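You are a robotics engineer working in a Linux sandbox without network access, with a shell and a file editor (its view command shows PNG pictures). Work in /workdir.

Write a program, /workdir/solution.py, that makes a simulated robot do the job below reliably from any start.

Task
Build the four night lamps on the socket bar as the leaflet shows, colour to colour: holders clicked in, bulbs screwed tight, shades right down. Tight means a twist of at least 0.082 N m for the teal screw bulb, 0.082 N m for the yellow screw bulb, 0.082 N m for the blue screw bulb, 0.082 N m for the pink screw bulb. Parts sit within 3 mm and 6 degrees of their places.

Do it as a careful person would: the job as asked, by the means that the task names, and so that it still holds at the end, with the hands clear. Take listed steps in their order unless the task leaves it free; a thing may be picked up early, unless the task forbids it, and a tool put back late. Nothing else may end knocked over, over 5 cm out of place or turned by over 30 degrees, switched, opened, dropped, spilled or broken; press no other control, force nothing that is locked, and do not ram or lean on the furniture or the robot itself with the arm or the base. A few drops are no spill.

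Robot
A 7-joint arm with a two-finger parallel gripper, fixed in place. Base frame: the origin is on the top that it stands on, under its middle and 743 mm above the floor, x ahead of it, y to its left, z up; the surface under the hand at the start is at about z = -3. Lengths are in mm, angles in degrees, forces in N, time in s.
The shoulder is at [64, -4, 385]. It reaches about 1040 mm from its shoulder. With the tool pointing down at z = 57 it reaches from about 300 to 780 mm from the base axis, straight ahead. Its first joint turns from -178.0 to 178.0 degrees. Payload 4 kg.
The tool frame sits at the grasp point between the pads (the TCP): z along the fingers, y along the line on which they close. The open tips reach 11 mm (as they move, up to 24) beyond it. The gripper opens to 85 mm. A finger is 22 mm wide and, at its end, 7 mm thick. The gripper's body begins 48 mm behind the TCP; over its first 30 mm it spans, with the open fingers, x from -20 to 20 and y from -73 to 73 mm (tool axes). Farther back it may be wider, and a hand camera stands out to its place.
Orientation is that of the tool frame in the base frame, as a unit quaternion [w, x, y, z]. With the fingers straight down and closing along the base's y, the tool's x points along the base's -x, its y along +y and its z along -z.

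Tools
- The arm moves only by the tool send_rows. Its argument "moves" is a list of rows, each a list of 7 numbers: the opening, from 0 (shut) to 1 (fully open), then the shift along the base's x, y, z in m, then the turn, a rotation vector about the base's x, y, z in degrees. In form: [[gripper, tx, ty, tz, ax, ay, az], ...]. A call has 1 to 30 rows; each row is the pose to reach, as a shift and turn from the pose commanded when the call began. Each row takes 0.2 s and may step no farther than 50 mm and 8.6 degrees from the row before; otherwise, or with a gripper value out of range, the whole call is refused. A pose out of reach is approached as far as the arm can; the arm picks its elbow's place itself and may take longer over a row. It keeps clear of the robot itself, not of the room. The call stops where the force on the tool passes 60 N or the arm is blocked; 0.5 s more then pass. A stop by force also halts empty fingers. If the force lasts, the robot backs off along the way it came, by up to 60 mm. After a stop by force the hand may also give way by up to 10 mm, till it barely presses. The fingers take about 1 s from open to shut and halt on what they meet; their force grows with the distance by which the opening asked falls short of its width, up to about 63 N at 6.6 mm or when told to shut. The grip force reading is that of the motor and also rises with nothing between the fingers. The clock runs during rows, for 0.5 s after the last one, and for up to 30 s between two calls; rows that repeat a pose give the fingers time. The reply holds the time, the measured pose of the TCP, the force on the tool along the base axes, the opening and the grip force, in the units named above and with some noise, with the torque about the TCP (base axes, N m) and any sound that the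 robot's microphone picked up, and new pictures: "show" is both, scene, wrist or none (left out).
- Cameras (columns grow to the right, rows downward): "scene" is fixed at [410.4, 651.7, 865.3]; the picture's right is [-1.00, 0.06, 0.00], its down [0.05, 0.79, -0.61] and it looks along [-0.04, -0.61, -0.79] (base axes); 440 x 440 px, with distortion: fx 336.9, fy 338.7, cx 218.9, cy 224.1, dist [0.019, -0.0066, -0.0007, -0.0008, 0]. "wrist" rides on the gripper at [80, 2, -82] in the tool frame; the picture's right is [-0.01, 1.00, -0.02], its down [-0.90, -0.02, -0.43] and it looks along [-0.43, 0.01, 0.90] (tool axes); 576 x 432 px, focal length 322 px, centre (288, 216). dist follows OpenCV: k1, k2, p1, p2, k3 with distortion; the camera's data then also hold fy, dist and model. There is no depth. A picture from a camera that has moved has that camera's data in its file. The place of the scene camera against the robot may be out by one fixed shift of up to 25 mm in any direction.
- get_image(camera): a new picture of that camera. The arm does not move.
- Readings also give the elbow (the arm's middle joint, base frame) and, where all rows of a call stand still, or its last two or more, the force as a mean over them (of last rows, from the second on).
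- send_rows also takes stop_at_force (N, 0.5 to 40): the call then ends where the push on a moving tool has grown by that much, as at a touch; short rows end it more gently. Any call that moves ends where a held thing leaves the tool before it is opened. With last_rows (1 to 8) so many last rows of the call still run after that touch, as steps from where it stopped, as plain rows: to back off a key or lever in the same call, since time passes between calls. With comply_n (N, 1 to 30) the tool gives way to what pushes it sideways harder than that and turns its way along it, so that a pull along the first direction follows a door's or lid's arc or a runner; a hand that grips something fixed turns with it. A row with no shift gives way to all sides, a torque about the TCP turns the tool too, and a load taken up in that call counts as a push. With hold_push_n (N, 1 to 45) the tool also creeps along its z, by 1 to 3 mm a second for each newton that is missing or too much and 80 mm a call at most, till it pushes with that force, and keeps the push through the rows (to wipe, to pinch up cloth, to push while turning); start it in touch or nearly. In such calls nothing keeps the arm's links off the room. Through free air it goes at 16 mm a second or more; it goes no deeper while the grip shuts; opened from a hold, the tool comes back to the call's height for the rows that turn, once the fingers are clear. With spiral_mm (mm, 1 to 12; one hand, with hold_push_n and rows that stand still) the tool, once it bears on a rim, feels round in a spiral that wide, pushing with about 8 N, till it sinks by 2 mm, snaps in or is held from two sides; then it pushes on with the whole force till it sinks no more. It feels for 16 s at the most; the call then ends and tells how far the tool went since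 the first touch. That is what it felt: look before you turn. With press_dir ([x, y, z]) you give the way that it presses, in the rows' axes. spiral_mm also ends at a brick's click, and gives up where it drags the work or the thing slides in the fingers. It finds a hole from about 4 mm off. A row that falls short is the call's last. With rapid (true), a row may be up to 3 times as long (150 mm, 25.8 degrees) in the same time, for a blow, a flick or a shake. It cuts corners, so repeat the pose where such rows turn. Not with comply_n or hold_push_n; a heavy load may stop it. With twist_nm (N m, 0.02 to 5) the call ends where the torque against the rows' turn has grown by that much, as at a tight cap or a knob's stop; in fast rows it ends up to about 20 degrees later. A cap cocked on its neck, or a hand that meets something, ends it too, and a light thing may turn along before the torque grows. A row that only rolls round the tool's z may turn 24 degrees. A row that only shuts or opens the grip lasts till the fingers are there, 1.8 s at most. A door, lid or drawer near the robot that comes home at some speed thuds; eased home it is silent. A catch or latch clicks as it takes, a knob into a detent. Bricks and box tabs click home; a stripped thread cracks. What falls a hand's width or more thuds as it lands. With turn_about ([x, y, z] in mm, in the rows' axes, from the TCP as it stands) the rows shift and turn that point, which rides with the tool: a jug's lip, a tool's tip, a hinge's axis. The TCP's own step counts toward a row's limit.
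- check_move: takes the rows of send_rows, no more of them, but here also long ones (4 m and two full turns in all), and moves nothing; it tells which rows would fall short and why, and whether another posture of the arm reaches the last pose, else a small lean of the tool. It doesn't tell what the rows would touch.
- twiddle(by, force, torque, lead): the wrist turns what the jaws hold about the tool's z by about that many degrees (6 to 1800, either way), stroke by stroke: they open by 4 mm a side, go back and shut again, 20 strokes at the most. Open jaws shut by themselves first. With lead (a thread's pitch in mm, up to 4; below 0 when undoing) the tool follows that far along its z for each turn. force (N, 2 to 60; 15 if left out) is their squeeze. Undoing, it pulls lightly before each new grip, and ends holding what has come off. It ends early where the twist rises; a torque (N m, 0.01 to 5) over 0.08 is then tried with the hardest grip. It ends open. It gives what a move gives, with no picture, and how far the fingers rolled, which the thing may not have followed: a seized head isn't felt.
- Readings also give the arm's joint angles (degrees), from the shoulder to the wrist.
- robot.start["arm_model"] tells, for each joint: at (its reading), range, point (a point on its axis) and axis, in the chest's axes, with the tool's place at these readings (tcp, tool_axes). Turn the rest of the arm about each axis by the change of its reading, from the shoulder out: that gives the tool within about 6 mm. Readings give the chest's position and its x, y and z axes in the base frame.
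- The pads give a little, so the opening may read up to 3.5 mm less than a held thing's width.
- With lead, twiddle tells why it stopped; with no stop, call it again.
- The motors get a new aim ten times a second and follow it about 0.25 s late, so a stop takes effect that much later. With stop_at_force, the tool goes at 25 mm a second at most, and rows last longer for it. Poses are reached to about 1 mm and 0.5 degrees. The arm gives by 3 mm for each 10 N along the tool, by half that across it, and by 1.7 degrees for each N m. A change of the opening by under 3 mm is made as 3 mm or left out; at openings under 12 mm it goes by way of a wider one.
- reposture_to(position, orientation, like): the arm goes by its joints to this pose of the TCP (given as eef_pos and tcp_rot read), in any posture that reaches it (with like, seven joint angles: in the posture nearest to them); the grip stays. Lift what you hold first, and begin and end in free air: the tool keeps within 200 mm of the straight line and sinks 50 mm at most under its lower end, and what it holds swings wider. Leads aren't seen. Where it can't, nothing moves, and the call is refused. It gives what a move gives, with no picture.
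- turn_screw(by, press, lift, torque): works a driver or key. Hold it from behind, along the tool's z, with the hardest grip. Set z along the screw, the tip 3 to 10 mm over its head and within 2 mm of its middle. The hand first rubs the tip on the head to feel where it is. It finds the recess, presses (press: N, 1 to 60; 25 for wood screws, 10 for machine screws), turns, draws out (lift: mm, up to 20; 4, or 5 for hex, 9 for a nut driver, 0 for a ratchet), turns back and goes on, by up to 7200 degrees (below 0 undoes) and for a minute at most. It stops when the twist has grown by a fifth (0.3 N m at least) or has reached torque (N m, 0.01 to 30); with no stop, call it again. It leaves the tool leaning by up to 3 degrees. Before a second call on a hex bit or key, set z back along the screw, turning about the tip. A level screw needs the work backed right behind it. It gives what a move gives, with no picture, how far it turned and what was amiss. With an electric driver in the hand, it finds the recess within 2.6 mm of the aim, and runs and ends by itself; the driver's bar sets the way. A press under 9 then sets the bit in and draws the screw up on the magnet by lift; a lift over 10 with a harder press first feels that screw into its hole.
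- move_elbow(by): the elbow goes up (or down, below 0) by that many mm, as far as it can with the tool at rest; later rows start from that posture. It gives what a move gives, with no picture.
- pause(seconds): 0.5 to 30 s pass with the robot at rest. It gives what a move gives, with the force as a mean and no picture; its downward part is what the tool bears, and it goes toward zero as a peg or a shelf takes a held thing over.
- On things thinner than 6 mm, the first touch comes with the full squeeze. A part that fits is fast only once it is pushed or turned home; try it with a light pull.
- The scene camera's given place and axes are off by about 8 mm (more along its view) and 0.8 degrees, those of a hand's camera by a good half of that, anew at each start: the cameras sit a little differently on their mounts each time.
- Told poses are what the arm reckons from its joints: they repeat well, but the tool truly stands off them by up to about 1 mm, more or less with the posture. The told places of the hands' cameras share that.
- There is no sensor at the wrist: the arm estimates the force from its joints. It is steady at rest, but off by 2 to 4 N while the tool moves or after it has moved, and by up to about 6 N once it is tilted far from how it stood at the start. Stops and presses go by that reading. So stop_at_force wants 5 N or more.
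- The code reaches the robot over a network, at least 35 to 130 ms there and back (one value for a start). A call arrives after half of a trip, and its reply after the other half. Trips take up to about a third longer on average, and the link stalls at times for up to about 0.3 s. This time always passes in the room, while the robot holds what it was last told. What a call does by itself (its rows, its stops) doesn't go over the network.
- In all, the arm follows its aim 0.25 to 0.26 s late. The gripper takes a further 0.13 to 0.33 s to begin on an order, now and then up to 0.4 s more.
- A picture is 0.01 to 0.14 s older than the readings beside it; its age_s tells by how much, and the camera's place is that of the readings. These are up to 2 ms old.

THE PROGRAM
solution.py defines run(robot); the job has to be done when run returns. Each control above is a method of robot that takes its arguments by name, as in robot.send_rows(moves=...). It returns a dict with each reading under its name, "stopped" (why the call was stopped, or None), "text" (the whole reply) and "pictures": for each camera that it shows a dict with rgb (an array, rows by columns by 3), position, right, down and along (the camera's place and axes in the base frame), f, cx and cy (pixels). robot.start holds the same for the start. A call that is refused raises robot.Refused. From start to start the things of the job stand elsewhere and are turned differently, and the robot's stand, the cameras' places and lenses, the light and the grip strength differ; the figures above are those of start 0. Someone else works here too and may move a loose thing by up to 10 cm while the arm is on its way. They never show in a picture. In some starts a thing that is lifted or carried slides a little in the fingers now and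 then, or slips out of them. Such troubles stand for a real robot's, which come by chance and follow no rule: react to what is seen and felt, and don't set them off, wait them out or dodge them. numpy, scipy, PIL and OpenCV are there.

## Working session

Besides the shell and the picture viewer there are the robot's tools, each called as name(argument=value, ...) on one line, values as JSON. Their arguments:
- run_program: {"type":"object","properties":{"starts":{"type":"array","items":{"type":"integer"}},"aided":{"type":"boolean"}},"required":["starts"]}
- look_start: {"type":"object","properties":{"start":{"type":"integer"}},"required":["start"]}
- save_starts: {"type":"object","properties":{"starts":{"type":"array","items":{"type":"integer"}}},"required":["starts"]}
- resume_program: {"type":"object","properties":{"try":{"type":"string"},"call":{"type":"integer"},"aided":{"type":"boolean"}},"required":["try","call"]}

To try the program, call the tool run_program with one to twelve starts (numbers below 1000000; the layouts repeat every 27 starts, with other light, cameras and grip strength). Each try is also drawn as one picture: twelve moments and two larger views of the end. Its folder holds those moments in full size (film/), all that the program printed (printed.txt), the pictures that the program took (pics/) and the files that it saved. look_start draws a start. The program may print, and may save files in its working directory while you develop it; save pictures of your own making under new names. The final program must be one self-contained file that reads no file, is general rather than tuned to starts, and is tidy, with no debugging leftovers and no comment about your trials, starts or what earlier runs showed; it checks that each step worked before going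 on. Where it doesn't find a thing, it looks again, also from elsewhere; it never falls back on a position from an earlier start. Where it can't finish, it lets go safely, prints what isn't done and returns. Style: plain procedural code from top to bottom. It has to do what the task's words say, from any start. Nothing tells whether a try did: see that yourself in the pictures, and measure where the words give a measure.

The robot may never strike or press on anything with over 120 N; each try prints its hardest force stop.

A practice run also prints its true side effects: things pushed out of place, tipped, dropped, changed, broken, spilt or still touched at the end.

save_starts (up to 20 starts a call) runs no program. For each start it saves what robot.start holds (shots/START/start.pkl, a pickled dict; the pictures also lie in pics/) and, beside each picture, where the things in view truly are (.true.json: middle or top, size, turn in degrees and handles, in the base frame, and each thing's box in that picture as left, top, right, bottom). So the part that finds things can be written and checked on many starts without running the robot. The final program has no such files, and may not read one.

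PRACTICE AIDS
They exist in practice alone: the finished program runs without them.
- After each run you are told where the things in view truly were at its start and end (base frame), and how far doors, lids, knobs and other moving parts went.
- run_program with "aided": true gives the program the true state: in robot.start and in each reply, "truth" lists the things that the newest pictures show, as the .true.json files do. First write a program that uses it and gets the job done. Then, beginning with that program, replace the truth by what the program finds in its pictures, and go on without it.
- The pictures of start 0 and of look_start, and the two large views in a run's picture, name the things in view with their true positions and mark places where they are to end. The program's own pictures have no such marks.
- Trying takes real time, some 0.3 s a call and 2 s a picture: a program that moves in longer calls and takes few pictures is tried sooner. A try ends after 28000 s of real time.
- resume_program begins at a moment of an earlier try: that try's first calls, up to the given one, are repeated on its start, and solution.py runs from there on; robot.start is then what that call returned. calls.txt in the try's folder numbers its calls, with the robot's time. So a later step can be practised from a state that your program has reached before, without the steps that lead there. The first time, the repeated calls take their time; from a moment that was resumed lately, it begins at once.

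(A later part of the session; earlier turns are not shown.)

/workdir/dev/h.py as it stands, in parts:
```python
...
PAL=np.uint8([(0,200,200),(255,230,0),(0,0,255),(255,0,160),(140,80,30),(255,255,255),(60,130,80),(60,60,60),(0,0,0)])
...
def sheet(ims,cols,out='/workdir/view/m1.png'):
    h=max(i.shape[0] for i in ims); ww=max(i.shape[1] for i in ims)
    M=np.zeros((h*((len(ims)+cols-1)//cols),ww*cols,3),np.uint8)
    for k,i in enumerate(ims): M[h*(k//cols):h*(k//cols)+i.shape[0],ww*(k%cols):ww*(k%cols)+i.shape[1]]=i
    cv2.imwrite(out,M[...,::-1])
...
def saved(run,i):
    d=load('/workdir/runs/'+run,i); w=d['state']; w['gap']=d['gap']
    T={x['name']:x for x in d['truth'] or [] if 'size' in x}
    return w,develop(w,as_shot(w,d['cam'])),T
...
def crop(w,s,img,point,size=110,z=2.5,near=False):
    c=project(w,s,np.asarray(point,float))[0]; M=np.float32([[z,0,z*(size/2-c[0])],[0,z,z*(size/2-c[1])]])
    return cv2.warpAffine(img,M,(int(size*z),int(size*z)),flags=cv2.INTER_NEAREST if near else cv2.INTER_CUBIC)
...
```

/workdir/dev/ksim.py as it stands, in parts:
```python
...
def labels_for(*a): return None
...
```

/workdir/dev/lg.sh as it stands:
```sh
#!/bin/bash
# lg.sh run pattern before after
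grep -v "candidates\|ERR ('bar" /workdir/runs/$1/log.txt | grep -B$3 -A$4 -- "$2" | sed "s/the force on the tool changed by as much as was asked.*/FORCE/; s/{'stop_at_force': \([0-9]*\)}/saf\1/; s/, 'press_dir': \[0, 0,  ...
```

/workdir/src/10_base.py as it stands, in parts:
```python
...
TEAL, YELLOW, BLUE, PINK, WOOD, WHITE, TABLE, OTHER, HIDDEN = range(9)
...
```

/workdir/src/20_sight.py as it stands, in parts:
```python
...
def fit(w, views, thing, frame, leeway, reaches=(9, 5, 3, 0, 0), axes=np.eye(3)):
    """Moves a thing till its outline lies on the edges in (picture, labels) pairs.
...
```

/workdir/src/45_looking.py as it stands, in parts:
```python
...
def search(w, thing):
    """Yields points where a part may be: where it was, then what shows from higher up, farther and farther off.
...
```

View /workdir/runs/028_start1013/film.png

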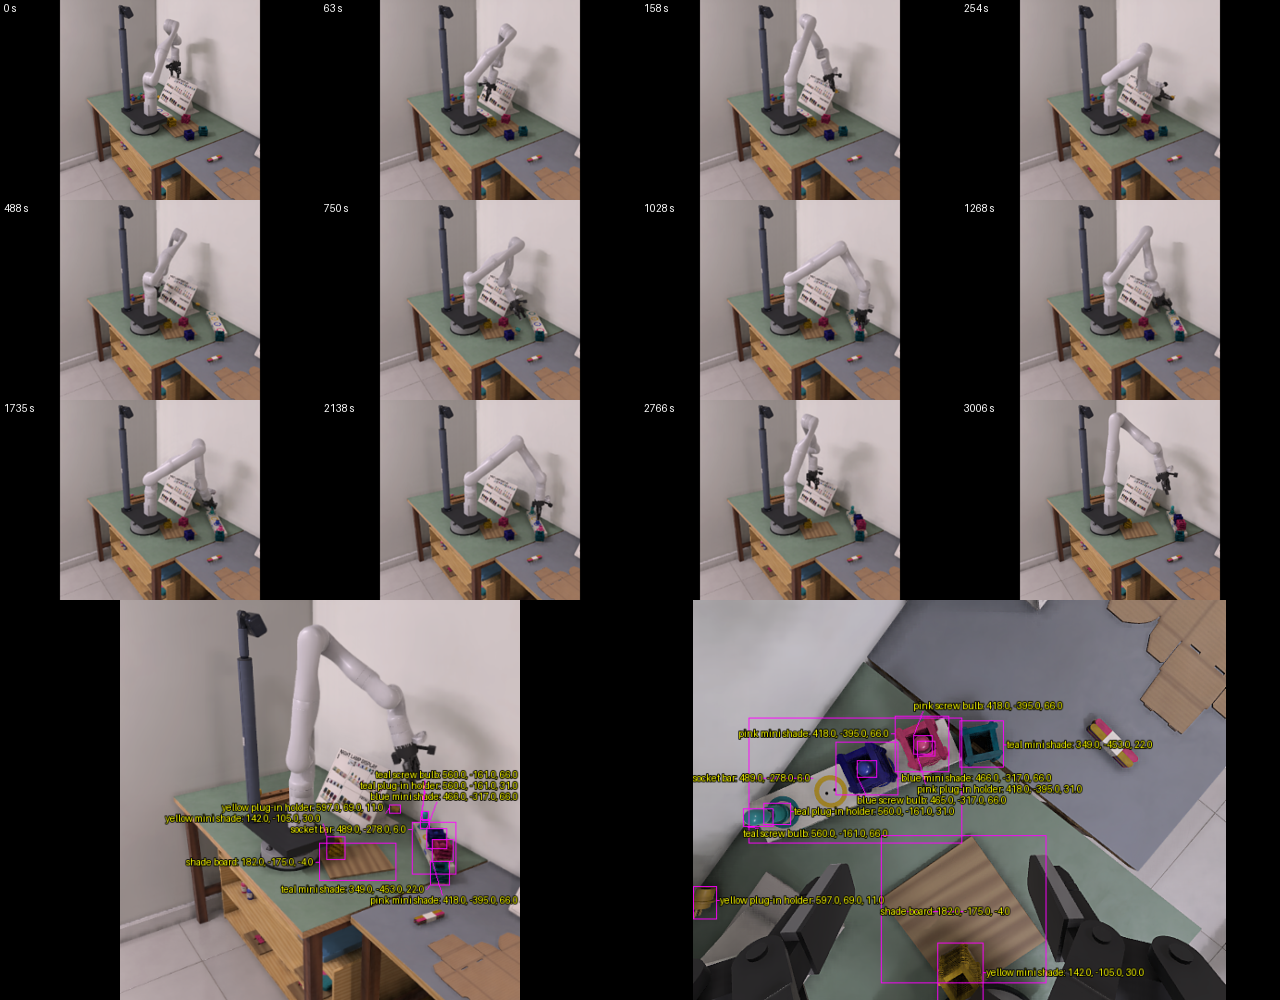

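```bash
cd /workdir && sed -n '222,420p' runs/028_start1013/log.txt | grep -v "candidates\|ERR ('bar" | sed "s/  */ /g; s/the force on the tool changed by as much as was asked.*/FORCE/" | cut -c1-215
```

```text
 # [242|265|37|p36] last look 0.67 [0.98 0.1 0.06]
 ERR ('holder', 1) at [ 483. -216. 8.] err [ 1.5 0.9 -0.1] tilt 104.4/106 yawerr 2.2
 . t245 n11 {'stop_at_force': 12} [455.5, -213.9, 15.9] e [ 0.3 1. -0.5] J [-78, 88, -22, 131, 39, -62, 54] F [-1.2, -0.6, 0.4] T 0.26 g45.3 45.2 0.0 
 . t247 n1 [455.4, -214.3, 16.0] e [ 0.2 0.6 -0.4] J [-78, 88, -22, 131, 39, -62, 54] F [-0.9, -0.4, 0.1] T 0.2 g19.3 26.9 90.2 
 . t248 n1 [455.4, -214.4, 16.0] e [ 0.2 0.5 -0.4] J [-78, 88, -22, 131, 39, -62, 54] F [-1.0, -0.4, 0.1] T 0.19 g19.3 26.9 90.2 
 . t250 n7 [455.7, -214.9, 60.8] e [ 0.5 -0. -0.6] J [-78, 81, -24, 136, 36, -61, 53] F [-0.7, -0.9, -1.7] T 0.1 g19.3 26.9 90.5 IH [ 0.7 0. -1.4] t104/106
 . t254 n6 [456.4, -215.5, 209.6] e [0.3 0.5 0.1] J [-83, 53, -36, 144, 29, -46, 40] F [-1.4, -1.5, -1.2] T 0.23 g19.3 26.9 90.4 IH [ 0.2 0.4 -0.8] t104/106
 # [255|283|39|p36] elbow [-73.1, 48.6, -22.4, 144.9, 39.6, -53.8, 27.5] 0.81
 . t261 n25 [468.3, -186.5, 301.7] e [0.1 0. 0.5] J [-20, 11, 5, 122, -4, 18, 11] F [-2.0, -1.5, -0.4] T 0.29 g19.3 26.4 90.4 IH [ 1.3 0.6 -0.4] t73/74
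 . t268 n30 [240.8, 222.6, 106.2] e [-0.1 0.7 -0.2] J [7, 54, -7, 122, -44, 44, -9] F [-0.2, 1.5, 2.1] T 0.16 g19.3 26.4 90.5 IH [ 1.7 -0.3 -0.8] t0/2
 # [268|303|39|p37] in hand 0.39301926 0.7279642 [1.8 0. 1.73] 0
 ERR ('holder', 1) at [229. 232. 79.] err [-1.7 0.7 -1.6] tilt 0.1/2 yawerr -2.5
 # [268|303|39|p37] bar 0.86 [-0.61 -0.1 0.27] -0.13
 . t269 n4 [241.2, 220.9, 86.9] e [ 0.1 -0.2 -0.3] J [6, 57, -7, 121, -45, 42, -7] F [0.2, 2.2, 1.4] T 0.28 g19.3 26.4 90.7 IH [ 0.9 -0.3 -2.5] t0/2
 . t271 n9 {'stop_at_force': 10} [241.5, 220.8, 80.3] e [0. 0. 0.] J [6, 58, -7, 121, -45, 41, -6] F [1.1, 1.2, 3.6] T 0.2 g19.3 26.4 90.5 stopped in row 6: the force on the tool changed by as much a IH [ 0.3 -0.1 -
 # [271|307|39|p37] lowered 15.71 [ 0.9 -1. 2.2]
 . t277 n5 {'hold_push_n': 12, 'spiral_mm': 4, 'press_dir': [0, 0, -1]} [239.9, 221.8, 63.9] e [0. 0. 0.] J [4, 62, -8, 120, -47, 40, -5] F [0.0, 1.0, 2.6] T 0.13 g19.3 26.4 91.0 snap stopped in row 5: it sank and b
 # [277|317|39|p37] spiralled -0.29 [-0.2 -1.2 1.2]
 # [277|317|39|p37] pressed -0.29 [-0.2 -1.2 1.2] snap
 . t278 n1 [239.9, 221.8, 63.9] e [0. 0. 0.] J [4, 62, -8, 120, -47, 40, -5] F [-0.1, 1.8, 2.4] T 0.09 g40.4 40.5 0.0 
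 . t280 n5 [239.7, 221.5, 109.5] e [-0.2 -0.3 0.6] J [5, 54, -7, 123, -45, 44, -9] F [-0.9, 2.4, 1.1] T 0.14 g40.4 40.5 0.3 
 # [280|319|39|p37] ===== yellow holder 4
 . t282 n6 [232.6, 228.7, 129.5] e [ 0.3 0.1 -0.1] J [20, 39, -8, 129, -40, 30, -9] F [1.2, 1.3, 0.9] T 0.13 g40.4 40.5 0.6 
 . t283 n1 [232.5, 228.7, 129.6] e [0.1 0.1 0. ] J [20, 39, -8, 129, -40, 30, -9] F [1.2, 1.3, 0.9] T 0.13 g85.0 85.2 0.0 
 . t286 n11 [209.5, 255.8, 124.8] e [0.2 0.6 0. ] J [64, 46, 2, 107, 2, 55, -22] F [-0.1, -0.7, 1.4] T 0.06 g85.0 85.2 0.1 
 # [286|325|39|p39] bar 0.9 [ 0.45 -0.34 0.16] 0.01
 # [286|325|39|p39] seated ('holder', 1) 0.35 [-1.33 -1.06 -0.62]
 ERR ('holder', 1) at [229. 231. 37.] err [-1.1 0.6 -1.9] tilt 1.7/1 yawerr -2.6
 . t288 n4 [198.8, 236.2, 125.6] e [-0.2 -0.1 0.7] J [65, 36, 3, 124, 3, 33, -25] F [-0.8, -0.2, 0.4] T 0.16 g85.0 85.2 0.1 
 . t291 n11 [213.1, 239.7, 128.3] e [-0.2 0.2 0. ] J [32, 34, -11, 136, -32, 14, -31] F [-0.3, 0.3, 0.3] T 0.15 g85.0 84.8 0.1 
 . t294 n10 [220.6, 225.4, 127.7] e [-0.2 0. -0.6] J [46, 32, -7, 135, 4, 16, -2] F [-2.1, -0.6, -0.3] T -0.02 g85.0 85.2 0.0 
 . t298 n15 [245.1, 223.7, 128.3] e [ 0.7 -0.2 0. ] J [57, 34, -10, 133, 51, 25, 44] F [-1.1, -0.1, 0.0] T 0.15 g85.0 84.8 0.1 
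 . t300 n7 [268.9, 187.7, 103.3] e [0.5 0.1 0. ] J [4, 43, -32, 133, 35, 15, 75] F [0.0, -0.1, 1.8] T 0.09 g85.0 85.2 0.0 
 ERR ('holder', 1) at [230. 231. 31.] err [0.4 0.8 8.3] tilt 176.9/1 yawerr 13.9
 # [300|337|40|p43] no plan of 0 bad 0 0
 # [300|337|40|p43] no plan of 0 bad 0 0
 # [300|343|46|p43] plan 4.21 of 13 bad 0 0 pick [-56. 286. 19. 45. -24. 55.] put [ 4. 344. 61. 44. 32. -54.] 27.31 45.31 [-64. 74. -9. 128. 48. -57. 23.] [-10. 69. -18. 121. -42. 36. -8.]
 # [300|343|46|p43] plan 4.23 of 9 bad 0 0 pick [ 2. 233. 16. -46. -37. -45.] put [ 12. 361. 62. 36. 28. -52.] 27.31 45.31 [ 9. 84. 8. 132. -42. -78. -30.] [ 5. 61. -10. 120. -44. 39. -7.]
 # [300|343|46|p43] plan 4.83 of 10 bad 0 0 pick [-59. 490. 19. 48. 17. 103.] put [ 90. 435. 61. -35. 41. 40.] 27.31 45.31 [-70. 74. -17. 91. -43. 47. 145.] [ 79. 68. -16. 104. 48. 70. -5.]
 # [300|345|48|p43] plan 4.12 of 7 bad 0 0 pick [-50. 248. 19. 36. -36. 51.] put [ 52. 553. 61. 2. 54. -2.] 27.31 45.31 [-56. 77. -6. 134. 34. -71. 34.] [ 37. 76. -27. 78. 20. 86. -20.]
 # [300|345|48|p43] plan 5.87 of 12 bad 0 0 pick [-47. 658. 19. 31. 41. 136.] put [ 90. 435. 61. -35. 41. 40.] 27.31 45.31 [-51. 86. -12. 45. -17. 91. 141.] [ 93. 66. 5. 105. 33. 59. 10.]
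 # [300|345|48|p43] plan 11.68 of 2 bad 0 0 pick [ 50. 527. 49. 3. 47. -8.] put [ -7. 367. 26. -29. -15. -91.] 36.79 54.79 [49. 68. -3. 86. -1. 73. -7.] [ 18. 65. 34. 121. -3. -11. -100.]
 . t312 n17 [238.5, 243.5, 93.9] e [-0.6 -0.2 -0.3] J [48, 62, -2, 88, 0, 76, -7] F [0.5, -0.4, 1.2] T -0.02 g54.8 54.7 0.0 
 # [312|353|48|p44] last look 0.32 [-0.13 -0.82 0.05]
 ERR ('holder', 1) at [230. 231. 31.] err [0.4 0.8 8.3] tilt 176.9/1 yawerr 13.9
 . t315 n11 {'stop_at_force': 12} [240.0, 242.6, 49.2] e [-0.5 0.4 -0.1] J [48, 68, -2, 86, 0, 72, -7] F [0.4, 0.4, 1.8] T 0.05 g54.8 54.7 0.2 
 . t317 n1 [241.2, 241.5, 49.5] e [ 0.7 -0.7 0.2] J [48, 67, -2, 86, 0, 72, -7] F [2.5, -0.7, 1.6] T 0.13 g28.8 36.7 89.2 
 . t318 n1 [241.2, 241.5, 49.5] e [ 0.7 -0.7 0.2] J [48, 67, -2, 86, 0, 72, -7] F [2.6, -0.8, 1.6] T 0.1 g28.8 36.7 88.6 
 . t321 n7 [240.3, 241.0, 94.1] e [-0.2 -1.2 -0.2] J [48, 62, -3, 88, 0, 75, -7] F [-0.2, 1.3, -8.4] T 0.08 g28.8 36.7 92.0 IH [ 6.1 -0.1 6.5] t177/7
 . t330 n41 [500.3, -201.9, 161.2] e [0. 0. 0.] J [25, 47, 45, 121, 0, 4, -95] F [-2.2, -3.3, -5.1] T 0.2 g28.8 36.0 81.1 stopped in row 8: the force on the tool passed its limit at IH [13.7 1.5 -4.8] t103/103
 # [330|376|48|p44] foreseen [ 19. 60. 36. 122. -1. -8. -99.]
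 # [330|376|48|p44] SETBACK the arm did not get there (stopped in row 8: the force on the tool passed its limit at 70 N (the readings are from after the stop))
 # [330|376|48|p44] ===== yellow holder 3
 . t332 n6 [500.5, -201.4, 190.9] e [0.2 0.5 0.8] J [27, 43, 48, 121, 0, 8, -93] F [-0.4, 0.6, -9.2] T 0.03 g28.8 36.0 58.2 IH [14.4 1.7 -4.9] t103/103
 # [332|379|49|p45] in hand 0.14920267 0.18995583 [-6.8 0. 11.08] 8
 ERR ('holder', 1) at [ 508. -217. 161.] err [ 9.5 9.2 -24. ] tilt 95.2/103 yawerr 6.6
 . t334 n7 [483.6, -208.1, 157.0] e [0. 0. 0.] J [9, 39, 34, 127, 20, -7, -71] F [0.0, -2.9, -7.2] T 0.29 g28.8 37.6 95.8 stopped in row 7: the force on the tool passed its limit at IH [ 27.2 7.1 -21.7] t97/102
 # [334|384|49|p45] foreseen [ 3. 48. 32. 131. 28. -22. -63.]
 # [334|384|49|p45] SETBACK the arm did not get there (stopped in row 7: the force on the tool passed its limit at 83 N (the readings are from after the stop))
 # [334|384|49|p45] ===== yellow holder 2
 . t336 n7 [483.8, -207.2, 185.7] e [ 0.2 0.9 -1.3] J [10, 34, 34, 127, 20, -1, -70] F [-0.6, -1.5, -9.3] T 0.21 g28.8 37.6 95.7 IH [ 26.7 7.1 -21.1] t97/102
 # [336|387|49|p46] in hand 0.13328785 0.1606254 [-3.64 0. -3.43] 23
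 ERR ('holder', 1) at [ 489. -215. 168.] err [ -0.4 19.3 -18.6] tilt 82.2/102 yawerr 36.2
 . t338 n7 [467.1, -216.6, 128.6] e [0. 0. 0.] J [-8, 39, 16, 122, 31, 3, -58] F [-0.6, -1.3, -4.8] T 0.15 g28.8 37.6 95.4 stopped in row 5: the force on the tool passed its limit at IH [24.7 7.3 -9.5] t92/104
 # [338|392|49|p46] foreseen [-26. 49. -0. 116. 45. 1. -48.]
 # [338|392|49|p46] SETBACK the arm did not get there (stopped in row 5: the force on the tool passed its limit at 89 N (the readings are from after the stop))
 # [338|392|49|p46] ===== yellow holder 1
 . t340 n7 [467.8, -216.1, 158.1] e [ 0.7 0.5 -0.5] J [-11, 34, 12, 121, 30, 9, -55] F [0.7, -1.1, -10.4] T 0.06 g28.8 37.6 94.8 IH [24.4 8.2 -9.1] t92/103
 # [340|396|49|p47] in hand 0.16673924 0.1857019 [-2.19 0. -2.06] -8
 ERR ('holder', 1) at [ 472. -223. 139.] err [ -6.2 17.2 -13.9] tilt 122.7/103 yawerr 15.7
 . t342 n4 [450.0, -209.5, 116.4] e [-12.9 -3.3 6.8] J [-25, 39, 9, 130, 41, -16, -38] F [-23.3, -0.8, 12.6] T -0.7 g28.8 37.6 95.7 IH [20.2 8.2 -5.7] t120/92
 # [342|399|50|p47] SETBACK the arm did not get there (out of reach)
 # [342|399|50|p47] ===== yellow holder 0
 . t344 n7 [451.9, -205.7, 133.4] e [ 1.9 3.8 -13. ] J [-33, 36, 0, 129, 48, -11, -42] F [-14.7, -1.9, -12.7] T -0.39 g28.8 37.6 95.0 IH [19.9 8.5 -5.3] t120/90
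 # [344|405|50|p48] in hand 0.123904236 0.19162674 [-3.64 0. -3.43] -23
 ERR ('holder', 1) at [ 459. -208. 115.] err [-11.7 15.4 -9.1] tilt 135.4/90 yawerr 16.2
 . t347 n8 [466.3, -224.9, 57.7] e [-1.8 -9.9 8.4] J [-53, 76, 5, 132, 47, -83, 22] F [-26.1, -8.2, 3.4] T -0.56 g28.8 37.6 96.2 IH [20. 8.2 -3.4] t97/109
 # [347|410|50|p48] SETBACK the arm did not get there (out of reach)
 # [347|410|50|p48] ===== teal holder 7
 . t349 n7 [467.6, -225.5, 80.3] e [ 1.3 -0.6 -7.4] J [-52, 71, 5, 134, 47, -80, 19] F [-17.7, -11.3, -12.1] T -0.67 g28.8 37.6 95.4 IH [20.1 7.5 -3. ] t99/103
 # [349|414|50|p49] in hand 0.15866946 0.16164587 [ 0. -0. 0.] -23
 ERR ('holder', 1) at [ 489. -226. 71.] err [ -2.8 7. -17.8] tilt 98.7/103 yawerr 35.3
 . t351 n4 [464.0, -212.7, 52.4] e [0.7 2.3 4.6] J [-53, 78, 5, 132, 49, -84, 22] F [-19.2, -9.0, -2.3] T -0.41 g28.8 38.1 93.4 IH [16.6 8.5 -9. ] t97/111
 . t353 n13 {'stop_at_force': 9} [464.9, -211.4, 50.8] e [0. 0. 0.] J [-52, 77, 5, 132, 48, -83, 22] F [0.0, 0.5, -6.4] T 0.21 g28.8 37.6 93.8 stopped in row 4: the force on the tool changed by as much a IH [ 16.8 8
 . t354 n2 [467.0, -210.5, 49.9] e [-2.7 -1.5 0.1] J [-52, 77, 4, 132, 47, -83, 23] F [-6.1, -2.8, -6.4] T -0.01 g28.8 37.6 94.9 IH [17.1 8.9 -9.6] t98/111
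 . t355 n2 [467.4, -210.5, 49.8] e [-5.6 -3. 1. ] J [-52, 78, 4, 133, 46, -84, 23] F [-12.9, -3.2, -3.0] T -0.2 g28.8 37.6 94.9 IH [17. 8.8 -9.9] t98/111
 . t356 n2 [467.7, -210.4, 49.7] e [-6.8 -4.4 1.1] J [-52, 78, 4, 133, 46, -84, 23] F [-15.6, -5.1, -2.8] T -0.31 g28.8 37.6 94.3 IH [ 17. 8.8 -10.1] t98/111
 . t357 n1 [466.4, -211.9, 49.1] e [-1.3 -1.5 -0.6] J [-52, 77, 4, 133, 46, -83, 23] F [-3.7, -1.0, -4.3] T 0.11 g47.6 47.3 0.4 
 . t360 n5 [475.2, -205.1, 93.2] e [ 8.8 6.8 -0.9] J [-52, 70, 3, 136, 48, -80, 20] F [-0.1, -2.2, 0.2] T 0.38 g47.6 47.3 0.1 pop 
 . t360 n1 [475.1, -205.2, 93.2] e [-0.1 -0.1 0. ] J [-52, 70, 3, 136, 48, -80, 20] F [0.0, -2.2, 0.2] T 0.39 g47.3 47.3 0.2 
 . t362 n5 [475.2, -204.7, 138.6] e [0. 0.4 0.4] J [-52, 62, 3, 139, 49, -77, 17] F [-0.4, -1.0, -0.8] T 0.1 g47.3 47.3 0.0 
 . t368 n19 [532.9, -233.4, 340.2] e [ 0.3 -0.1 0.9] J [18, 20, 57, 130, 51, -23, -55] F [0.3, -1.7, -1.0] T 0.27 g47.3 47.3 0.0 
 # [368|434|50|p49] foreseen [ 7. 17. 41. 131. 41. -19. -43.]
 . t371 n4 [452.4, -193.8, 340.5] e [-0.5 0.2 1.2] J [-40, 8, -15, 116, 5, 32, -5] F [-0.1, -0.2, 1.2] T 0.03 g47.3 47.3 0.0 
 # [371|436|50|p49] foreseen [ 34. 15. 74. 118. 149. -38. -148.]
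 . t372 n2 [441.7, -188.6, 339.5] e [-0.2 -0.1 0.2] J [-40, 8, -15, 115, 5, 36, -4] F [-0.5, -0.7, 0.3] T 0.09 g47.3 47.3 0.1 
 # [372|437|51|p49] unwound 0 6
 . t378 n26 [189.9, 463.5, 116.1] e [ 0. -0.1 -0.6] J [54, 55, -27, 84, 17, 57, -63] F [0.2, 0.3, 0.8] T 0.03 g47.3 47.3 0.2 
 . t380 n1 [190.0, 463.5, 116.1] e [ 0.1 -0. -0.4] J [54, 55, -27, 84, 17, 57, -63] F [0.2, 0.3, 0.8] T 0.02 g85.0 85.2 0.0 
 . t383 n11 [162.4, 418.2, 96.2] e [-0.3 1. 0. ] J [85, 48, -13, 112, 63, 41, -68] F [-0.7, -1.2, 1.0] T 0.15 g85.0 85.2 0.1 
 . t385 n7 [198.9, 371.0, 76.1] e [0.3 0.1 0.7] J [64, 45, 9, 131, 67, -24, -16] F [-0.8, -0.2, 1.7] T -0.01 g85.0 85.2 0.1 
 . t387 n5 [232.9, 372.3, 65.9] e [ 0.2 -0.6 0.3] J [55, 60, 20, 137, 56, -64, 25] F [-0.1, 1.1, 0.1] T -0.04 g85.0 85.2 0.1 
 ERR ('holder', 0) at [211. 455. 33.] err [-0.9 1.3 -1.5] tilt 0.0/0 yawerr -0.3
 # [387|449|53|p52] plan 0.01 of 1278 bad 0 0 pick [ 72. 480. 57. 0. -0. -4.] put [ 62. 363. 62. 0. -0. 8.] 27.31 45.31 [ 89. 55. 28. 101. 139. -35. -149.] [ 74. 46. 17. 123. 133. -17. -127.]
 . t393 n16 [241.6, 468.4, 105.9] e [-0.2 0.1 0.2] J [94, 57, 52, 103, 108, -56, -103] F [-0.8, 0.0, 2.1] T 0.04 g45.3 45.2 0.1 
 # [393|454|53|p52] foreseen [ 86. 51. 37. 103. 119. -45. -110.]
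 # [396|455|53|p52] elbow [69.9, 46.4, 11.2, 102.2, 143.4, -31.4, -128.0] 0.73
 . t398 n8 [211.1, 455.3, 101.2] e [ 0. 0. -0.3] J [91, 50, 31, 100, 142, -40, -151] F [-1.1, -0.4, 0.9] T 0.21 g45.3 45.2 0.0 
 # [398|457|53|p53] last look 0.75 [-0.74 -1.52 0.01]
 ERR ('holder', 0) at [211. 455. 33.] err [-0.9 1.3 -1.5] tilt 0.0/0 yawerr -0.3
 . t401 n11 {'stop_at_force': 12} [211.1, 455.3, 56.7] e [0. 0. 0.2] J [89, 55, 28, 100, 138, -35, -148] F [0.0, -0.9, 1.6] T 0.06 g45.3 45.2 0.0 
 . t403 n1 [211.0, 455.4, 57.0] e [-0.1 0.1 0.5] J [89, 55, 28, 100, 138, -35, -148] F [-0.2, -0.9, 1.2] T 0.06 g19.3 26.9 92.0 
 . t404 n1 [211.0, 455.4, 57.0] e [-0.1 0.1 0.5] J [89, 55, 28, 100, 138, -35, -148] F [-0.2, -1.0, 1.3] T 0.07 g19.3 26.9 92.1 
 . t406 n7 [211.5, 455.9, 102.1] e [0.4 0.6 0.6] J [91, 50, 31, 100, 142, -40, -152] F [-1.0, 0.6, 0.6] T 0.04 g19.3 26.9 91.8 IH [-0.6 0.7 -1.4] t0/0
 . t409 n8 [209.0, 300.2, 107.0] e [0.2 0.1 0.1] J [80, 38, 23, 128, 136, -21, -130] F [0.1, 0.3, 1.5] T 0.03 g19.3 26.9 92.1 IH [-0.9 0.5 -1.5] t0/0
 # [409|472|54|p54] in hand 0.68503654 0.68503654 [ 0. -0. 0.] 0
 ERR ('holder', 0) at [209. 300. 83.] err [-0.2 0.5 -1.4] tilt 0.4/0 yawerr 0.0
 # [409|472|54|p54] bar 0.0 [ 0. 0. -0.43] 0.0
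 . t414 n24 [230.4, 262.9, 182.9] e [-0.5 -0.3 -0. ] J [49, 21, 5, 138, 132, -18, -79] F [-0.4, -0.3, 0.7] T 0.03 g19.3 26.9 91.8 IH [-2.5 0.4 -1.3] t14/14
 # [414|483|54|p55] bar 0.0 [ 0. 0. -0.43] 0.0
 # [414|483|54|p55] replanning False
 . t425 n25 [333.4, 325.8, 338.9] e [-0.3 -0.4 -0.4] J [107, 56, 115, 116, 112, -87, -111] F [-0.7, -0.1, 0.6] T 0.07 g19.3 26.9 92.2 IH [-0.6 0.5 -2. ] t20/20
 # [425|500|56|p55] foreseen [ 94. 10. 51. 117. 165. -38. -164.]
 # [426|501|56|p55] elbow [107.2, 56.9, 115.8, 116.9, 112.2, -87.4, -111.1] 0.45
 # [426|501|56|p55] unwound 12 6
 # [426|502|56|p55] reposture refused
 # [426|502|56|p55] reposture refused
 . t430 n10 [323.2, 431.7, 370.4] e [-0.3 -0.5 0.6] J [109, 65, 120, 109, 97, -96, -136] F [0.2, 0.4, -0.1] T 0.13 g19.3 26.9 92.1 IH [-0.1 0.1 -1.5] t28/29
 # [430|508|56|p55] foreseen [ 16. 18. -51. 112. 36. 28. -50.]
 # [431|509|56|p55] elbow [108.9, 65.5, 120.3, 109.3, 97.8, -96.1, -136.0] 0.49
 # [431|509|56|p55] replanning True
 . t435 n7 [334.0, 326.2, 339.0] e [ 0.3 -0. -0.3] J [104, 62, 120, 116, 109, -95, -108] F [-0.3, 0.0, 0.2] T 0.07 g19.3 26.9 92.0 IH [ 0. 0.4 -1.7] t20/20
 # [435|516|58|p55] foreseen [ 55. 97. 180. 115. 43. -178. -141.]
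 # [436|518|58|p55] elbow [106.8, 58.0, 116.7, 116.8, 111.6, -88.8, -110.9] 0.46
 # [436|518|58|p55] unwound 360 6
 # [436|518|58|p55] reposture refused
 # [436|518|58|p55] reposture refused
 . t439 n9 [322.9, 432.1, 370.2] e [-0.5 -0.2 0.4] J [108, 66, 121, 109, 97, -97, -136] F [-0.5, 0.4, 0.2] T 0.08 g19.3 26.9 91.6 IH [ 0. 0.7 -1.8] t28/29
 # [439|524|58|p55] foreseen [ 17. 17. -50. 113. 38. 26. -51.]
 # [440|526|58|p55] elbow [108.3, 66.3, 121.1, 109.3, 97.1, -97.5, -135.9] 0.51
 # [440|526|58|p55] replanning True
 # [440|526|58|p55] replanning False
 . t444 n7 [333.5, 325.7, 339.7] e [-0.2 -0.5 0.4] J [103, 63, 121, 116, 109, -96, -108] F [-0.2, 0.2, 0.7] T 0.04 g19.3 26.9 91.6 IH [-0.3 1.1 -1.1] t20/20
 # [444|533|60|p55] foreseen [ 54. 97. 180. 115. 41. -178. -143.]
 # [445|535|60|p55] elbow [106.3, 58.8, 117.4, 116.8, 111.3, -90.1, -110.4] 0.25
 # [445|535|60|p55] unwound 360 6
 # [445|535|60|p55] reposture refused
 # [445|536|60|p55] reposture refused
 # [445|536|60|p55] SETBACK no free way for the arm
 # [445|536|60|p55] ===== teal holder 6
 . t446 n1 [333.8, 326.3, 339.1] e [ 0.1 0. -0.2] J [106, 58, 117, 116, 111, -90, -110] F [-0.1, -0.1, 0.4] T 0.02 g19.3 26.9 91.9 IH [ 0. 0.6 -1.6] t20/20
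 # [446|537|60|p56] in hand 0.721233 0.721233 [ 0. -0. 0.] 0
 ERR ('holder', 0) at [339. 332. 316.] err [-0.3 0.3 -1.4] tilt 19.8/20 yawerr 0.1
 . t461 n13 [319.7, 345.1, 61.6] e [-0.3 -1.2 -0.3] J [59, 80, 47, 134, 56, -102, -8] F [-0.2, 1.1, 0.8] T 0.09 g19.3 26.9 92.1 IH [-2.4 1.4 -1.9] t50/50
 # [461|568|71|p56] foreseen [ 43. 69. 26. 134. 59. -81. 5.]
 # [463|571|71|p56] elbow [24.6, 65.7, 2.6, 133.1, 56.4, -61.4, 18.8] 0.63
 . t467 n12 {'stop_at_force': 9} [319.9, 346.5, 36.2] e [0. 0. 0.] J [24, 70, 2, 130, 55, -63, 21] F [-0.2, 1.5, 2.4] T 0.07 g19.3 26.9 91.8 stopped in row 12: the force on the tool changed by as much IH [-3.4 1.1 -
 . t468 n1 [319.9, 346.5, 36.1] e [ 0. 0. -0.1] J [24, 70, 2, 130, 55, -62, 20] F [-0.4, 1.1, 1.9] T 0.06 g36.9 37.2 0.1 
 . t470 n5 [319.9, 346.1, 81.0] e [ 0. -0.4 -0.2] J [23, 62, 1, 134, 57, -58, 17] F [1.1, 0.8, -0.2] T 0.01 g36.9 37.2 0.0 
 . t470 n1 [319.9, 346.2, 80.8] e [ 0. -0.2 -0.3] J [23, 62, 1, 134, 57, -58, 17] F [1.1, 0.8, -0.2] T 0.0 g37.2 37.2 0.1 
 . t472 n5 [320.1, 345.9, 126.5] e [ 0.2 -0.4 0.5] J [23, 53, 1, 136, 61, -55, 10] F [0.5, 0.2, 0.4] T -0.01 g37.2 37.2 0.0 
 . t477 n17 [403.3, 392.6, 330.0] e [ 0.4 0.4 -0.2] J [84, 17, 44, 130, 49, -17, -49] F [-0.4, -1.3, 0.9] T 0.11 g37.2 37.2 0.0 
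 . t480 n5 [340.8, 335.5, 339.5] e [-0.9 -0.2 0.2] J [33, 8, -18, 116, 6, 32, -6] F [0.1, -0.4, -0.3] T 0.09 g37.2 37.2 0.1 
 # [480|583|72|p56] foreseen [ 97. 12. 56. 124. 144. -21. -145.]
 . t481 n2 [333.2, 326.4, 339.1] e [-0.5 0.2 -0.2] J [34, 8, -18, 114, 6, 37, -6] F [-0.2, -0.3, 0.0] T -0.01 g37.2 37.2 0.8 
 # [481|583|72|p56] unwound 0 6
 . t484 n8 [303.7, 355.5, 110.8] e [ 0.1 0.1 -0.2] J [48, 49, -13, 93, 13, 52, -7] F [-0.6, -0.9, 0.9] T 0.03 g37.2 37.2 0.0 
 . t485 n1 [303.5, 355.8, 111.0] e [-0.1 0.4 0. ] J [48, 49, -13, 93, 13, 52, -7] F [-0.6, -1.0, 1.0] T 0.07 g85.0 85.2 0.1 
 . t488 n9 [280.9, 323.1, 92.8] e [-0.1 -0. -0.2] J [14, 51, -31, 136, -1, -20, -14] F [-0.5, 0.9, 1.3] T 0.06 g85.0 85.2 0.1 
 . t489 n1 [280.9, 322.9, 92.6] e [-0.1 -0.2 -0.4] J [14, 51, -31, 136, 0, -19, -14] F [-0.5, 0.9, 1.2] T 0.06 g85.0 85.2 0.2 
```

```bash
cd /workdir && cat dev/data.py | head -40; cat > /tmp/t.py <<'EOF'
exec(open('/workdir/dev/h.py').read())
ims=[]
for i in (38,39,42):
    w,s,T=saved('028_start1013',i)
    p=(230,231,37)
    ims.append((crop(w,s,s['raw'],p,170,2.4),crop(w,s,PAL[s['labels']],p,170,2.4,True)))
print(w['white'])
sheet([a for a,b in ims]+[b for a,b in ims],3)
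EOF
python3 /tmp/t.py; bash dev/lg.sh 028_start1012 SETBACK 32 0 200 | head -50
```

```text
import pickle,glob,cv2,numpy as np,re,os
RUNS=sorted(glob.glob('/workdir/runs/011_*'))
def load(run,i):
    d=pickle.load(open(f'{run}/p{i:03d}.pkl','rb')); d['cam']['rgb']=cv2.imdecode(d['cam']['rgb'],1); return d
def npics(run): return len(glob.glob(run+'/p[0-9]*.pkl'))
def alltruth(run):
    T={}
    for i in range(1,npics(run)+1):
        d=pickle.load(open(f'{run}/p{i:03d}.pkl','rb'))
        T.update({x['name']:x for x in d['truth'] if 'size' in x})
    return T
def index(run):
    f=run+'/log.txt' if os.path.exists(run+'/log.txt') else run+'/printed.txt'
    I={}
    for l in open(f):
        m=re.match(r'  # \[.*?\] ([a-z \-]+) (\d+)$',l.strip('\n'))
        if m: I.setdefault(m[1],[]).append(int(m[2]))
    return I
def proj(c,p):
    v=np.array(p)-c['position']; z=v@c['along']; return c['cx']+c['f']*(v@c['right'])/z,c['cy']+c['f']*(v@c['down'])/z,z
[203. 196. 201.]
 . t6 n28 [244.3, 387.5, 410.4] e [-0.1 0.3 0.4] J [65, 7, -5, 100, 9, 58, -54] F [0.9, -0.6, -0.3] T -0.02 g85.0 85.1 0.0 
 . t8 n7 [389.3, 291.4, 409.8] e [ 0.3 0.1 -0.2] J [47, 7, 3, 101, 5, 55, -31] F [-0.9, 0.2, 0.9] T -0.21 g85.0 85.1 0.1 
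 . t11 n9 [335.0, 348.9, 410.1] e [0.2 0. 0.1] J [45, 7, -5, 101, -2, 54, 15] F [1.6, -1.3, 0.6] T 0.0 g85.0 85.1 0.1 
 . t14 n11 [104.9, 423.0, 410.0] e [-0.4 -0.1 0. ] J [60, 7, -20, 100, -5, 58, 55] F [1.5, 0.4, -0.2] T 0.02 g85.0 85.1 0.0 
 . t16 n6 [248.5, 368.9, 409.9] e [ 0.3 0.1 -0.1] J [44, 7, -12, 100, -8, 61, 72] F [0.2, 0.0, 1.3] T 0.14 g85.0 85.1 0.1 
 . t18 n6 [373.0, 270.7, 409.8] e [ 0.3 -0.7 -0.2] J [31, 7, -2, 100, -10, 61, 73] F [-0.4, 0.0, 0.6] T -0.05 g85.0 85.1 0.1 
 . t19 n6 [451.5, 134.8, 409.4] e [-0.1 0.2 -0.6] J [17, 6, 6, 100, -12, 61, 75] F [-0.6, 0.8, 0.0] T -0.17 g85.0 85.1 0.0 
 . t21 n6 [473.2, -22.2, 410.8] e [-0.3 -0.3 0.8] J [4, 6, 16, 100, -13, 62, 76] F [-0.3, 0.2, 0.4] T 0.02 g85.0 85.1 0.0 
 . t23 n6 [434.8, -175.0, 410.3] e [-0.4 0.2 0.3] J [-8, 6, 26, 101, -14, 62, 78] F [0.4, 0.9, -0.7] T 0.01 g85.0 85.1 0.1 
 . t25 n6 [341.9, -302.8, 409.9] e [-0.3 0.2 -0.1] J [-18, 6, 40, 101, -16, 62, 80] F [0.1, 1.0, 0.4] T -0.14 g85.0 85.1 0.1 
 . t27 n6 [207.9, -386.0, 409.4] e [-0.2 0.7 -0.6] J [-32, 7, 49, 102, -18, 63, 82] F [0.0, 1.2, 0.7] T -0.08 g85.0 85.1 0.1 
 # [27|26|2|p11] rack [(0.75, [368.0, 405.0, 4.0]), (0.76, [368.0, 405.0, 4.0]), (0.25, [289.0, -213.0, 4.0]), (0.21, [289.0, -213.0, 4.0])]
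 # [27|27|2|p11] leaflet 533 [466.56 174.1 4.45] -128.0 320.0
 # [27|29|3|p11] parts 0 [2.29, 2.29]
 # [27|30|5|p11] parts 1 [2.33, 2.33]
 # [27|31|6|p11] parts 2 [2.5, 2.5]
 # [27|33|8|p11] parts 3 [2.35, 2.35]
 . t39 n21 [253.3, 204.1, 108.7] e [-0.1 -0.5 -0.1] J [91, 46, 31, 127, -1, 26, -40] F [-1.1, 0.5, -0.4] T -0.01 g85.0 85.1 0.1 
 . t43 n19 [300.2, 108.3, 127.3] e [0.8 0.4 0.1] J [15, 32, 11, 142, -72, 21, -34] F [-0.4, 0.6, -0.8] T -0.09 g85.0 85.1 0.1 
 . t47 n13 [283.7, 160.8, 125.9] e [0.2 0.3 0.1] J [42, 37, 15, 124, -20, 36, -29] F [-0.2, -1.3, 1.4] T -0.01 g85.0 85.1 0.1 
 . t50 n9 [461.0, 253.4, 152.4] e [0.5 0.7 0.4] J [19, 38, -15, 132, -19, -23, -28] F [0.0, -0.5, -0.4] T 0.15 g85.0 85.1 0.1 
 # [50|50|9|p14] replanning True
 # [50|51|9|p14] replanning False
 . t53 n6 [386.3, 301.1, 277.8] e [ 0. -1.1 0.8] J [48, 14, 7, 123, -8, 17, -10] F [0.9, 0.4, -0.4] T -0.01 g85.0 85.1 0.0 
 . t54 n5 [338.2, 322.5, 354.1] e [ 0.2 -0.1 0.5] J [51, 6, 2, 113, 0, 39, 0] F [0.1, -0.6, -0.5] T -0.11 g85.0 85.1 0.1 
 # [54|53|10|p14] unwound 0 6
 . t58 n13 [222.2, 491.8, 163.4] e [-0. 0.8 0.6] J [63, 38, -10, 128, -13, -23, -56] F [1.6, -0.9, -0.5] T 0.27 g85.0 85.1 0.0 
 # [58|56|10|p14] replanning True
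 # [58|56|10|p14] replanning False
 . t60 n6 [313.0, 378.2, 294.5] e [-0.1 -0.4 0.2] J [51, 13, -5, 120, 3, 20, -25] F [1.2, 0.0, 0.9] T 0.01 g85.0 85.1 0.0 
 . t62 n4 [337.9, 321.9, 353.3] e [-0.1 -0.7 -0.3] J [41, 7, -8, 113, 1, 40, -1] F [0.8, 0.1, -0.4] T 0.03 g85.0 85.1 0.1 
 # [62|59|10|p14] unwound 0 6
 # [62|59|10|p14] SETBACK no free way for the arm
```

View /workdir/view/m1.png

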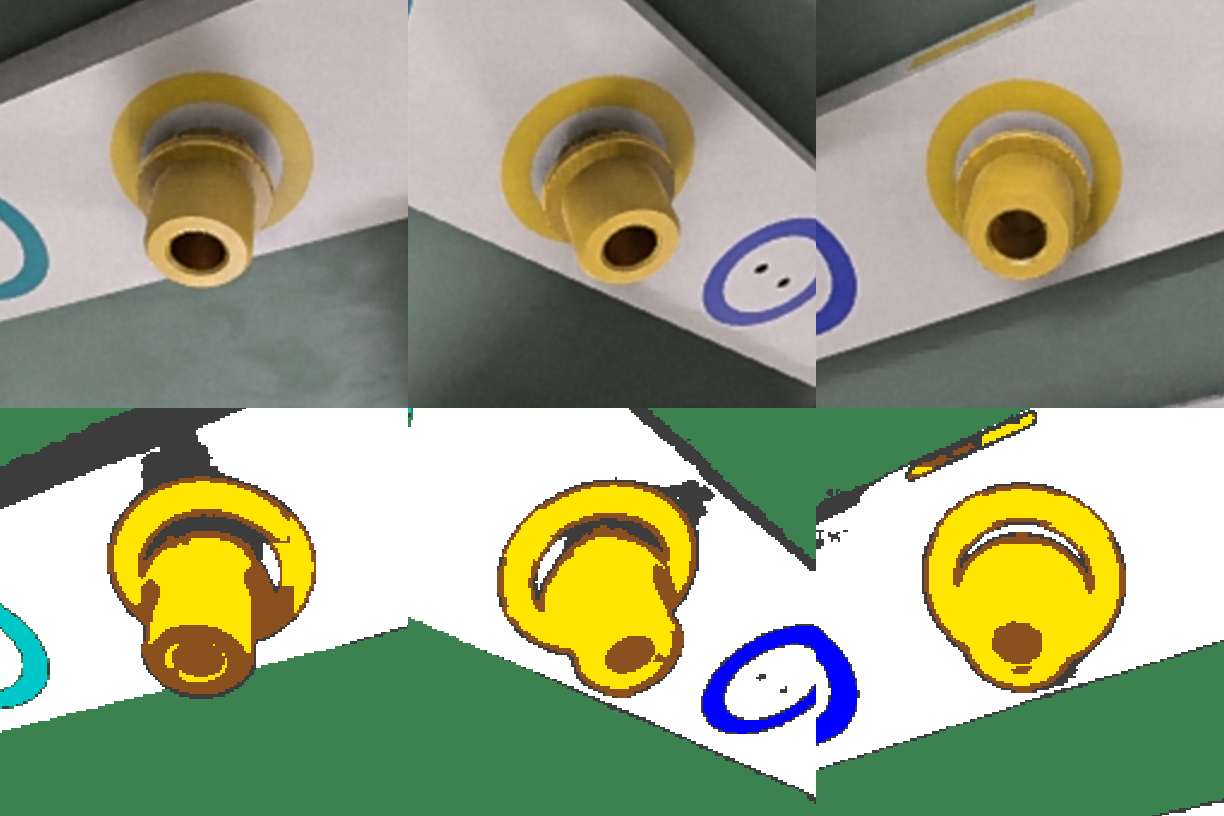

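```bash
cd /workdir && cat > /tmp/t.py <<'EOF'
import glob,re,numpy as np
R=[]
for f in sorted(glob.glob('/workdir/runs/0[12]*/log.txt')):
    L=open(f).read().split('\n')
    for i,l in enumerate(L):
        if '] last look' in l:
            M=[x for x in L[i+1:i+8] if x.startswith('   . t') or x.strip().startswith('. t')][:4]
            kind=re.search(r"\('(\w+)'",L[i+1])
            if len(M)==4 and ' IH ' in M[3] and ' IH ' not in M[2] and kind:
                F=[np.array(eval(re.search(r'F (\[.*?\])',x)[1])) for x in M]
                R.append((round(F[3][2]-F[0][2],1),F[3][2],F[0][2],kind[1],f.split('/')[-2],'stopped' in M[0]))
R.sort()
print(len(R)); print(R[:14]); print(np.percentile([r[0] for r in R],[1,5,50,95,99]))
S=[]
for f in sorted(glob.glob('/workdir/runs/0[12]*/log.txt')):
    if f.split('/')[-2]<'018': continue
    for l in open(f):
        m=re.search(r"\|p(\d+)\] seated \('(\w+)', (\d)\) ([\d.]+)",l)
        if m: S.append((m[2],int(m[3]),float(m[4]),f.split('/')[-2],int(m[1])))
for k in('holder','bulb','shade'):
    for c in range(4):
        a=sorted((s[2],s[3][:3]+s[3][9:]) for s in S if s[:2]==(k,c)); print(k,c,len(a),a[:4],a[len(a)//2][0])
EOF
python3 /tmp/t.py; ls runs | cut -c1-3 | uniq -c | tr '\n' ' '; ls runs/019*/p030.pkl runs/02*/p030.pkl | wc -l; nproc
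```

```text
701
[(np.float64(-10.2), np.float64(-8.4), np.float64(1.8), 'holder', '028_start1013', False), (np.float64(-7.4), np.float64(0.9), np.float64(8.3), 'holder', '017_start52', False), (np.float64(-6.5), np.float64(-4.1), np.float64(2.4), 'bulb', '022_start66', False), (np.float64(-6.4), np.float64(-3.4), np.float64(3.0), 'holder', '017_start59', False), (np.float64(-5.8), np.float64(-1.1), np.float64(4.7), 'holder', '028_start1013', False), (np.float64(-5.5), np.float64(-3.3), np.float64(2.2), 'holder', '022_start68', False), (np.float64(-5.5), np.float64(-2.5), np.float64(3.0), 'bulb', '022_start66', False), (np.float64(-5.4), np.float64(-2.7), np.float64(2.7), 'shade', '022_start72', False), (np.float64(-5.4), np.float64(-2.4), np.float64(3.0), 'bulb', '017_start66', False), (np.float64(-5.3), np.float64(-2.8), np.float64(2.5), 'bulb', '022_start68', False), (np.float64(-5.1), np.float64(-3.1), np.float64(2.0), 'holder', '022_start72', False), (np.float64(-5.1), np.float64(-2.9), np.float64(2.2), 'shade', '014_start39', False), (np.float64(-5.1), np.float64(-1.2), np.float64(3.9), 'holder', '014_start48', False), (np.float64(-5.0), np.float64(-2.1), np.float64(2.9), 'bulb', '014_start31', False)]
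[-5.4 -4.2 -1.5  0.4  1.2]
holder 0 17 [(0.49, '0281013'), (0.5, '0281013'), (0.53, '02246'), (0.53, '02273')] 0.58
holder 1 15 [(0.35, '0281013'), (0.44, '0281007'), (0.51, '02245'), (0.52, '02252')] 0.57
holder 2 15 [(0.59, '02272'), (0.59, '0281013'), (0.6, '02277'), (0.63, '0281007')] 0.78
holder 3 15 [(0.55, '0281013'), (0.65, '02265'), (0.74, '02252'), (0.74, '02277')] 0.78
bulb 0 31 [(0.55, '0281013'), (0.64, '02252'), (0.65, '02277'), (0.66, '02245')] 0.7
bulb 1 28 [(0.61, '02266'), (0.62, '02252'), (0.62, '02277'), (0.64, '02246')] 0.69
bulb 2 32 [(0.57, '02252'), (0.61, '02252'), (0.62, '0281013'), (0.63, '02159')] 0.69
bulb 3 30 [(0.6, '0281013'), (0.62, '02252'), (0.62, '0281012'), (0.63, '02246')] 0.68
shade 0 28 [(0.64, '02246'), (0.64, '02257'), (0.67, '02265'), (0.68, '02246')] 0.73
shade 1 28 [(0.56, '02257'), (0.57, '02246'), (0.59, '02252'), (0.59, '02273')] 0.67
shade 2 30 [(0.61, '02257'), (0.63, '02246'), (0.64, '02273'), (0.66, '0281007')] 0.71
shade 3 30 [(0.6, '02246'), (0.61, '0281013'), (0.64, '02257'), (0.64, '02273')] 0.72
      1 002       1 004       1 005       1 006       1 007       1 008       1 009       3 010      12 011       3 012       1 013      12 014      12 015      12 017       1 018       1 019       1 020       1 021      12 022      12 023      12 024       3 025       1 026       1 027       3 028 16
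2ls: cannot access 'runs/019*/p030.pkl': No such file or directory
```

```bash
cd /workdir && cat > /tmp/t.py <<'EOF'
exec(open('/workdir/dev/h.py').read())
H0=HUES
VAR={'now':H0,'40/.36':H0+((YELLOW,40,62,0.36,1),),'38/.36':H0+((YELLOW,38,62,0.36,1),),'40/.28':H0+((YELLOW,40,62,0.28,1),),'42/.3':H0+((YELLOW,42,62,0.3,1),)}
res={}
for f in sorted(glob.glob('/workdir/runs/02*/p030.pkl')):
    run=f.split('/')[-2]; L=open('/workdir/runs/%s/log.txt'%run).read().split('\n')
    for i,l in enumerate(L):
        m=re.search(r"\|p(\d+)\] (seated|last look)",l)
        k=m and re.search(r"\('(\w+)', (\d)\)",L[i+1])
        if not k or k[2]!='1': continue
        n=int(m[1]); t=(k[1],1)
        if run=='028_start1013' and n>42: continue
        row=[]
        for nm,H in VAR.items():
            HUES=H
            w,s,T=saved(run,n); S=[s]+([saved(run,n-1)[1]] if m[2]=='seated' else [])
            lee=(1,1,.2,0,0,0) if m[2]!='seated' else (3,3,5,2,2,5) if t[0]=='shade' else (1,1,5,.3,.3,0)
            fr,a=fit(w,[(x,labels_for(w,x,t)) for x in S],t,w['at'][t],lee,*([(4,0,0)] if m[2]!='seated' else []))
            row.append(a)
        res.setdefault((m[2],t[0]),[]).append((row,run))
print(list(VAR))
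for k,v in res.items():
    A=np.array([r for r,_ in v]); print(k,len(A),'min',A.min(0),'mean',A.mean(0),'worst change',(A-A[:,:1]).min(0), [(np.round(r,2).tolist(),n[:3]) for r,n in v if '1013' in n][:2])
EOF
time python3 /tmp/t.py
```

```text
['now', '40/.36', '38/.36', '40/.28', '42/.3']
('last look', 'holder') 30 min [0.49 0.52 0.52 0.46 0.47] mean [0.72 0.73 0.72 0.72 0.72] worst change [ 0.   -0.19 -0.19 -0.25 -0.23] [([0.49, 0.71, 0.71, 0.71, 0.68], '028'), ([0.79, 0.77, 0.76, 0.75, 0.8], '028')]
('seated', 'holder') 15 min [0.36 0.59 0.59 0.63 0.57] mean [0.58 0.68 0.69 0.71 0.69] worst change [ 0.   -0.02 -0.02 -0.07 -0.02] [([0.36, 0.62, 0.69, 0.66, 0.57], '028')]
('last look', 'bulb') 14 min [0.67 0.67 0.66 0.67 0.69] mean [0.72 0.71 0.71 0.71 0.72] worst change [ 0.   -0.03 -0.05 -0.03 -0.02] []
('seated', 'bulb') 28 min [0.61 0.67 0.67 0.68 0.68] mean [0.68 0.73 0.73 0.73 0.73] worst change [ 0.   -0.01 -0.01 -0.03 -0.03] []
('last look', 'shade') 15 min [0. 0. 0. 0. 0.] mean [0.61 0.61 0.6  0.61 0.61] worst change [ 0.   -0.01 -0.01 -0.01 -0.  ] []
('seated', 'shade') 28 min [0.56 0.55 0.56 0.56 0.56] mean [0.65 0.67 0.66 0.67 0.67] worst change [ 0.   -0.02 -0.02 -0.02 -0.03] []
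real	0m28.415s
user	0m27.667s
sys	0m0.745s
```

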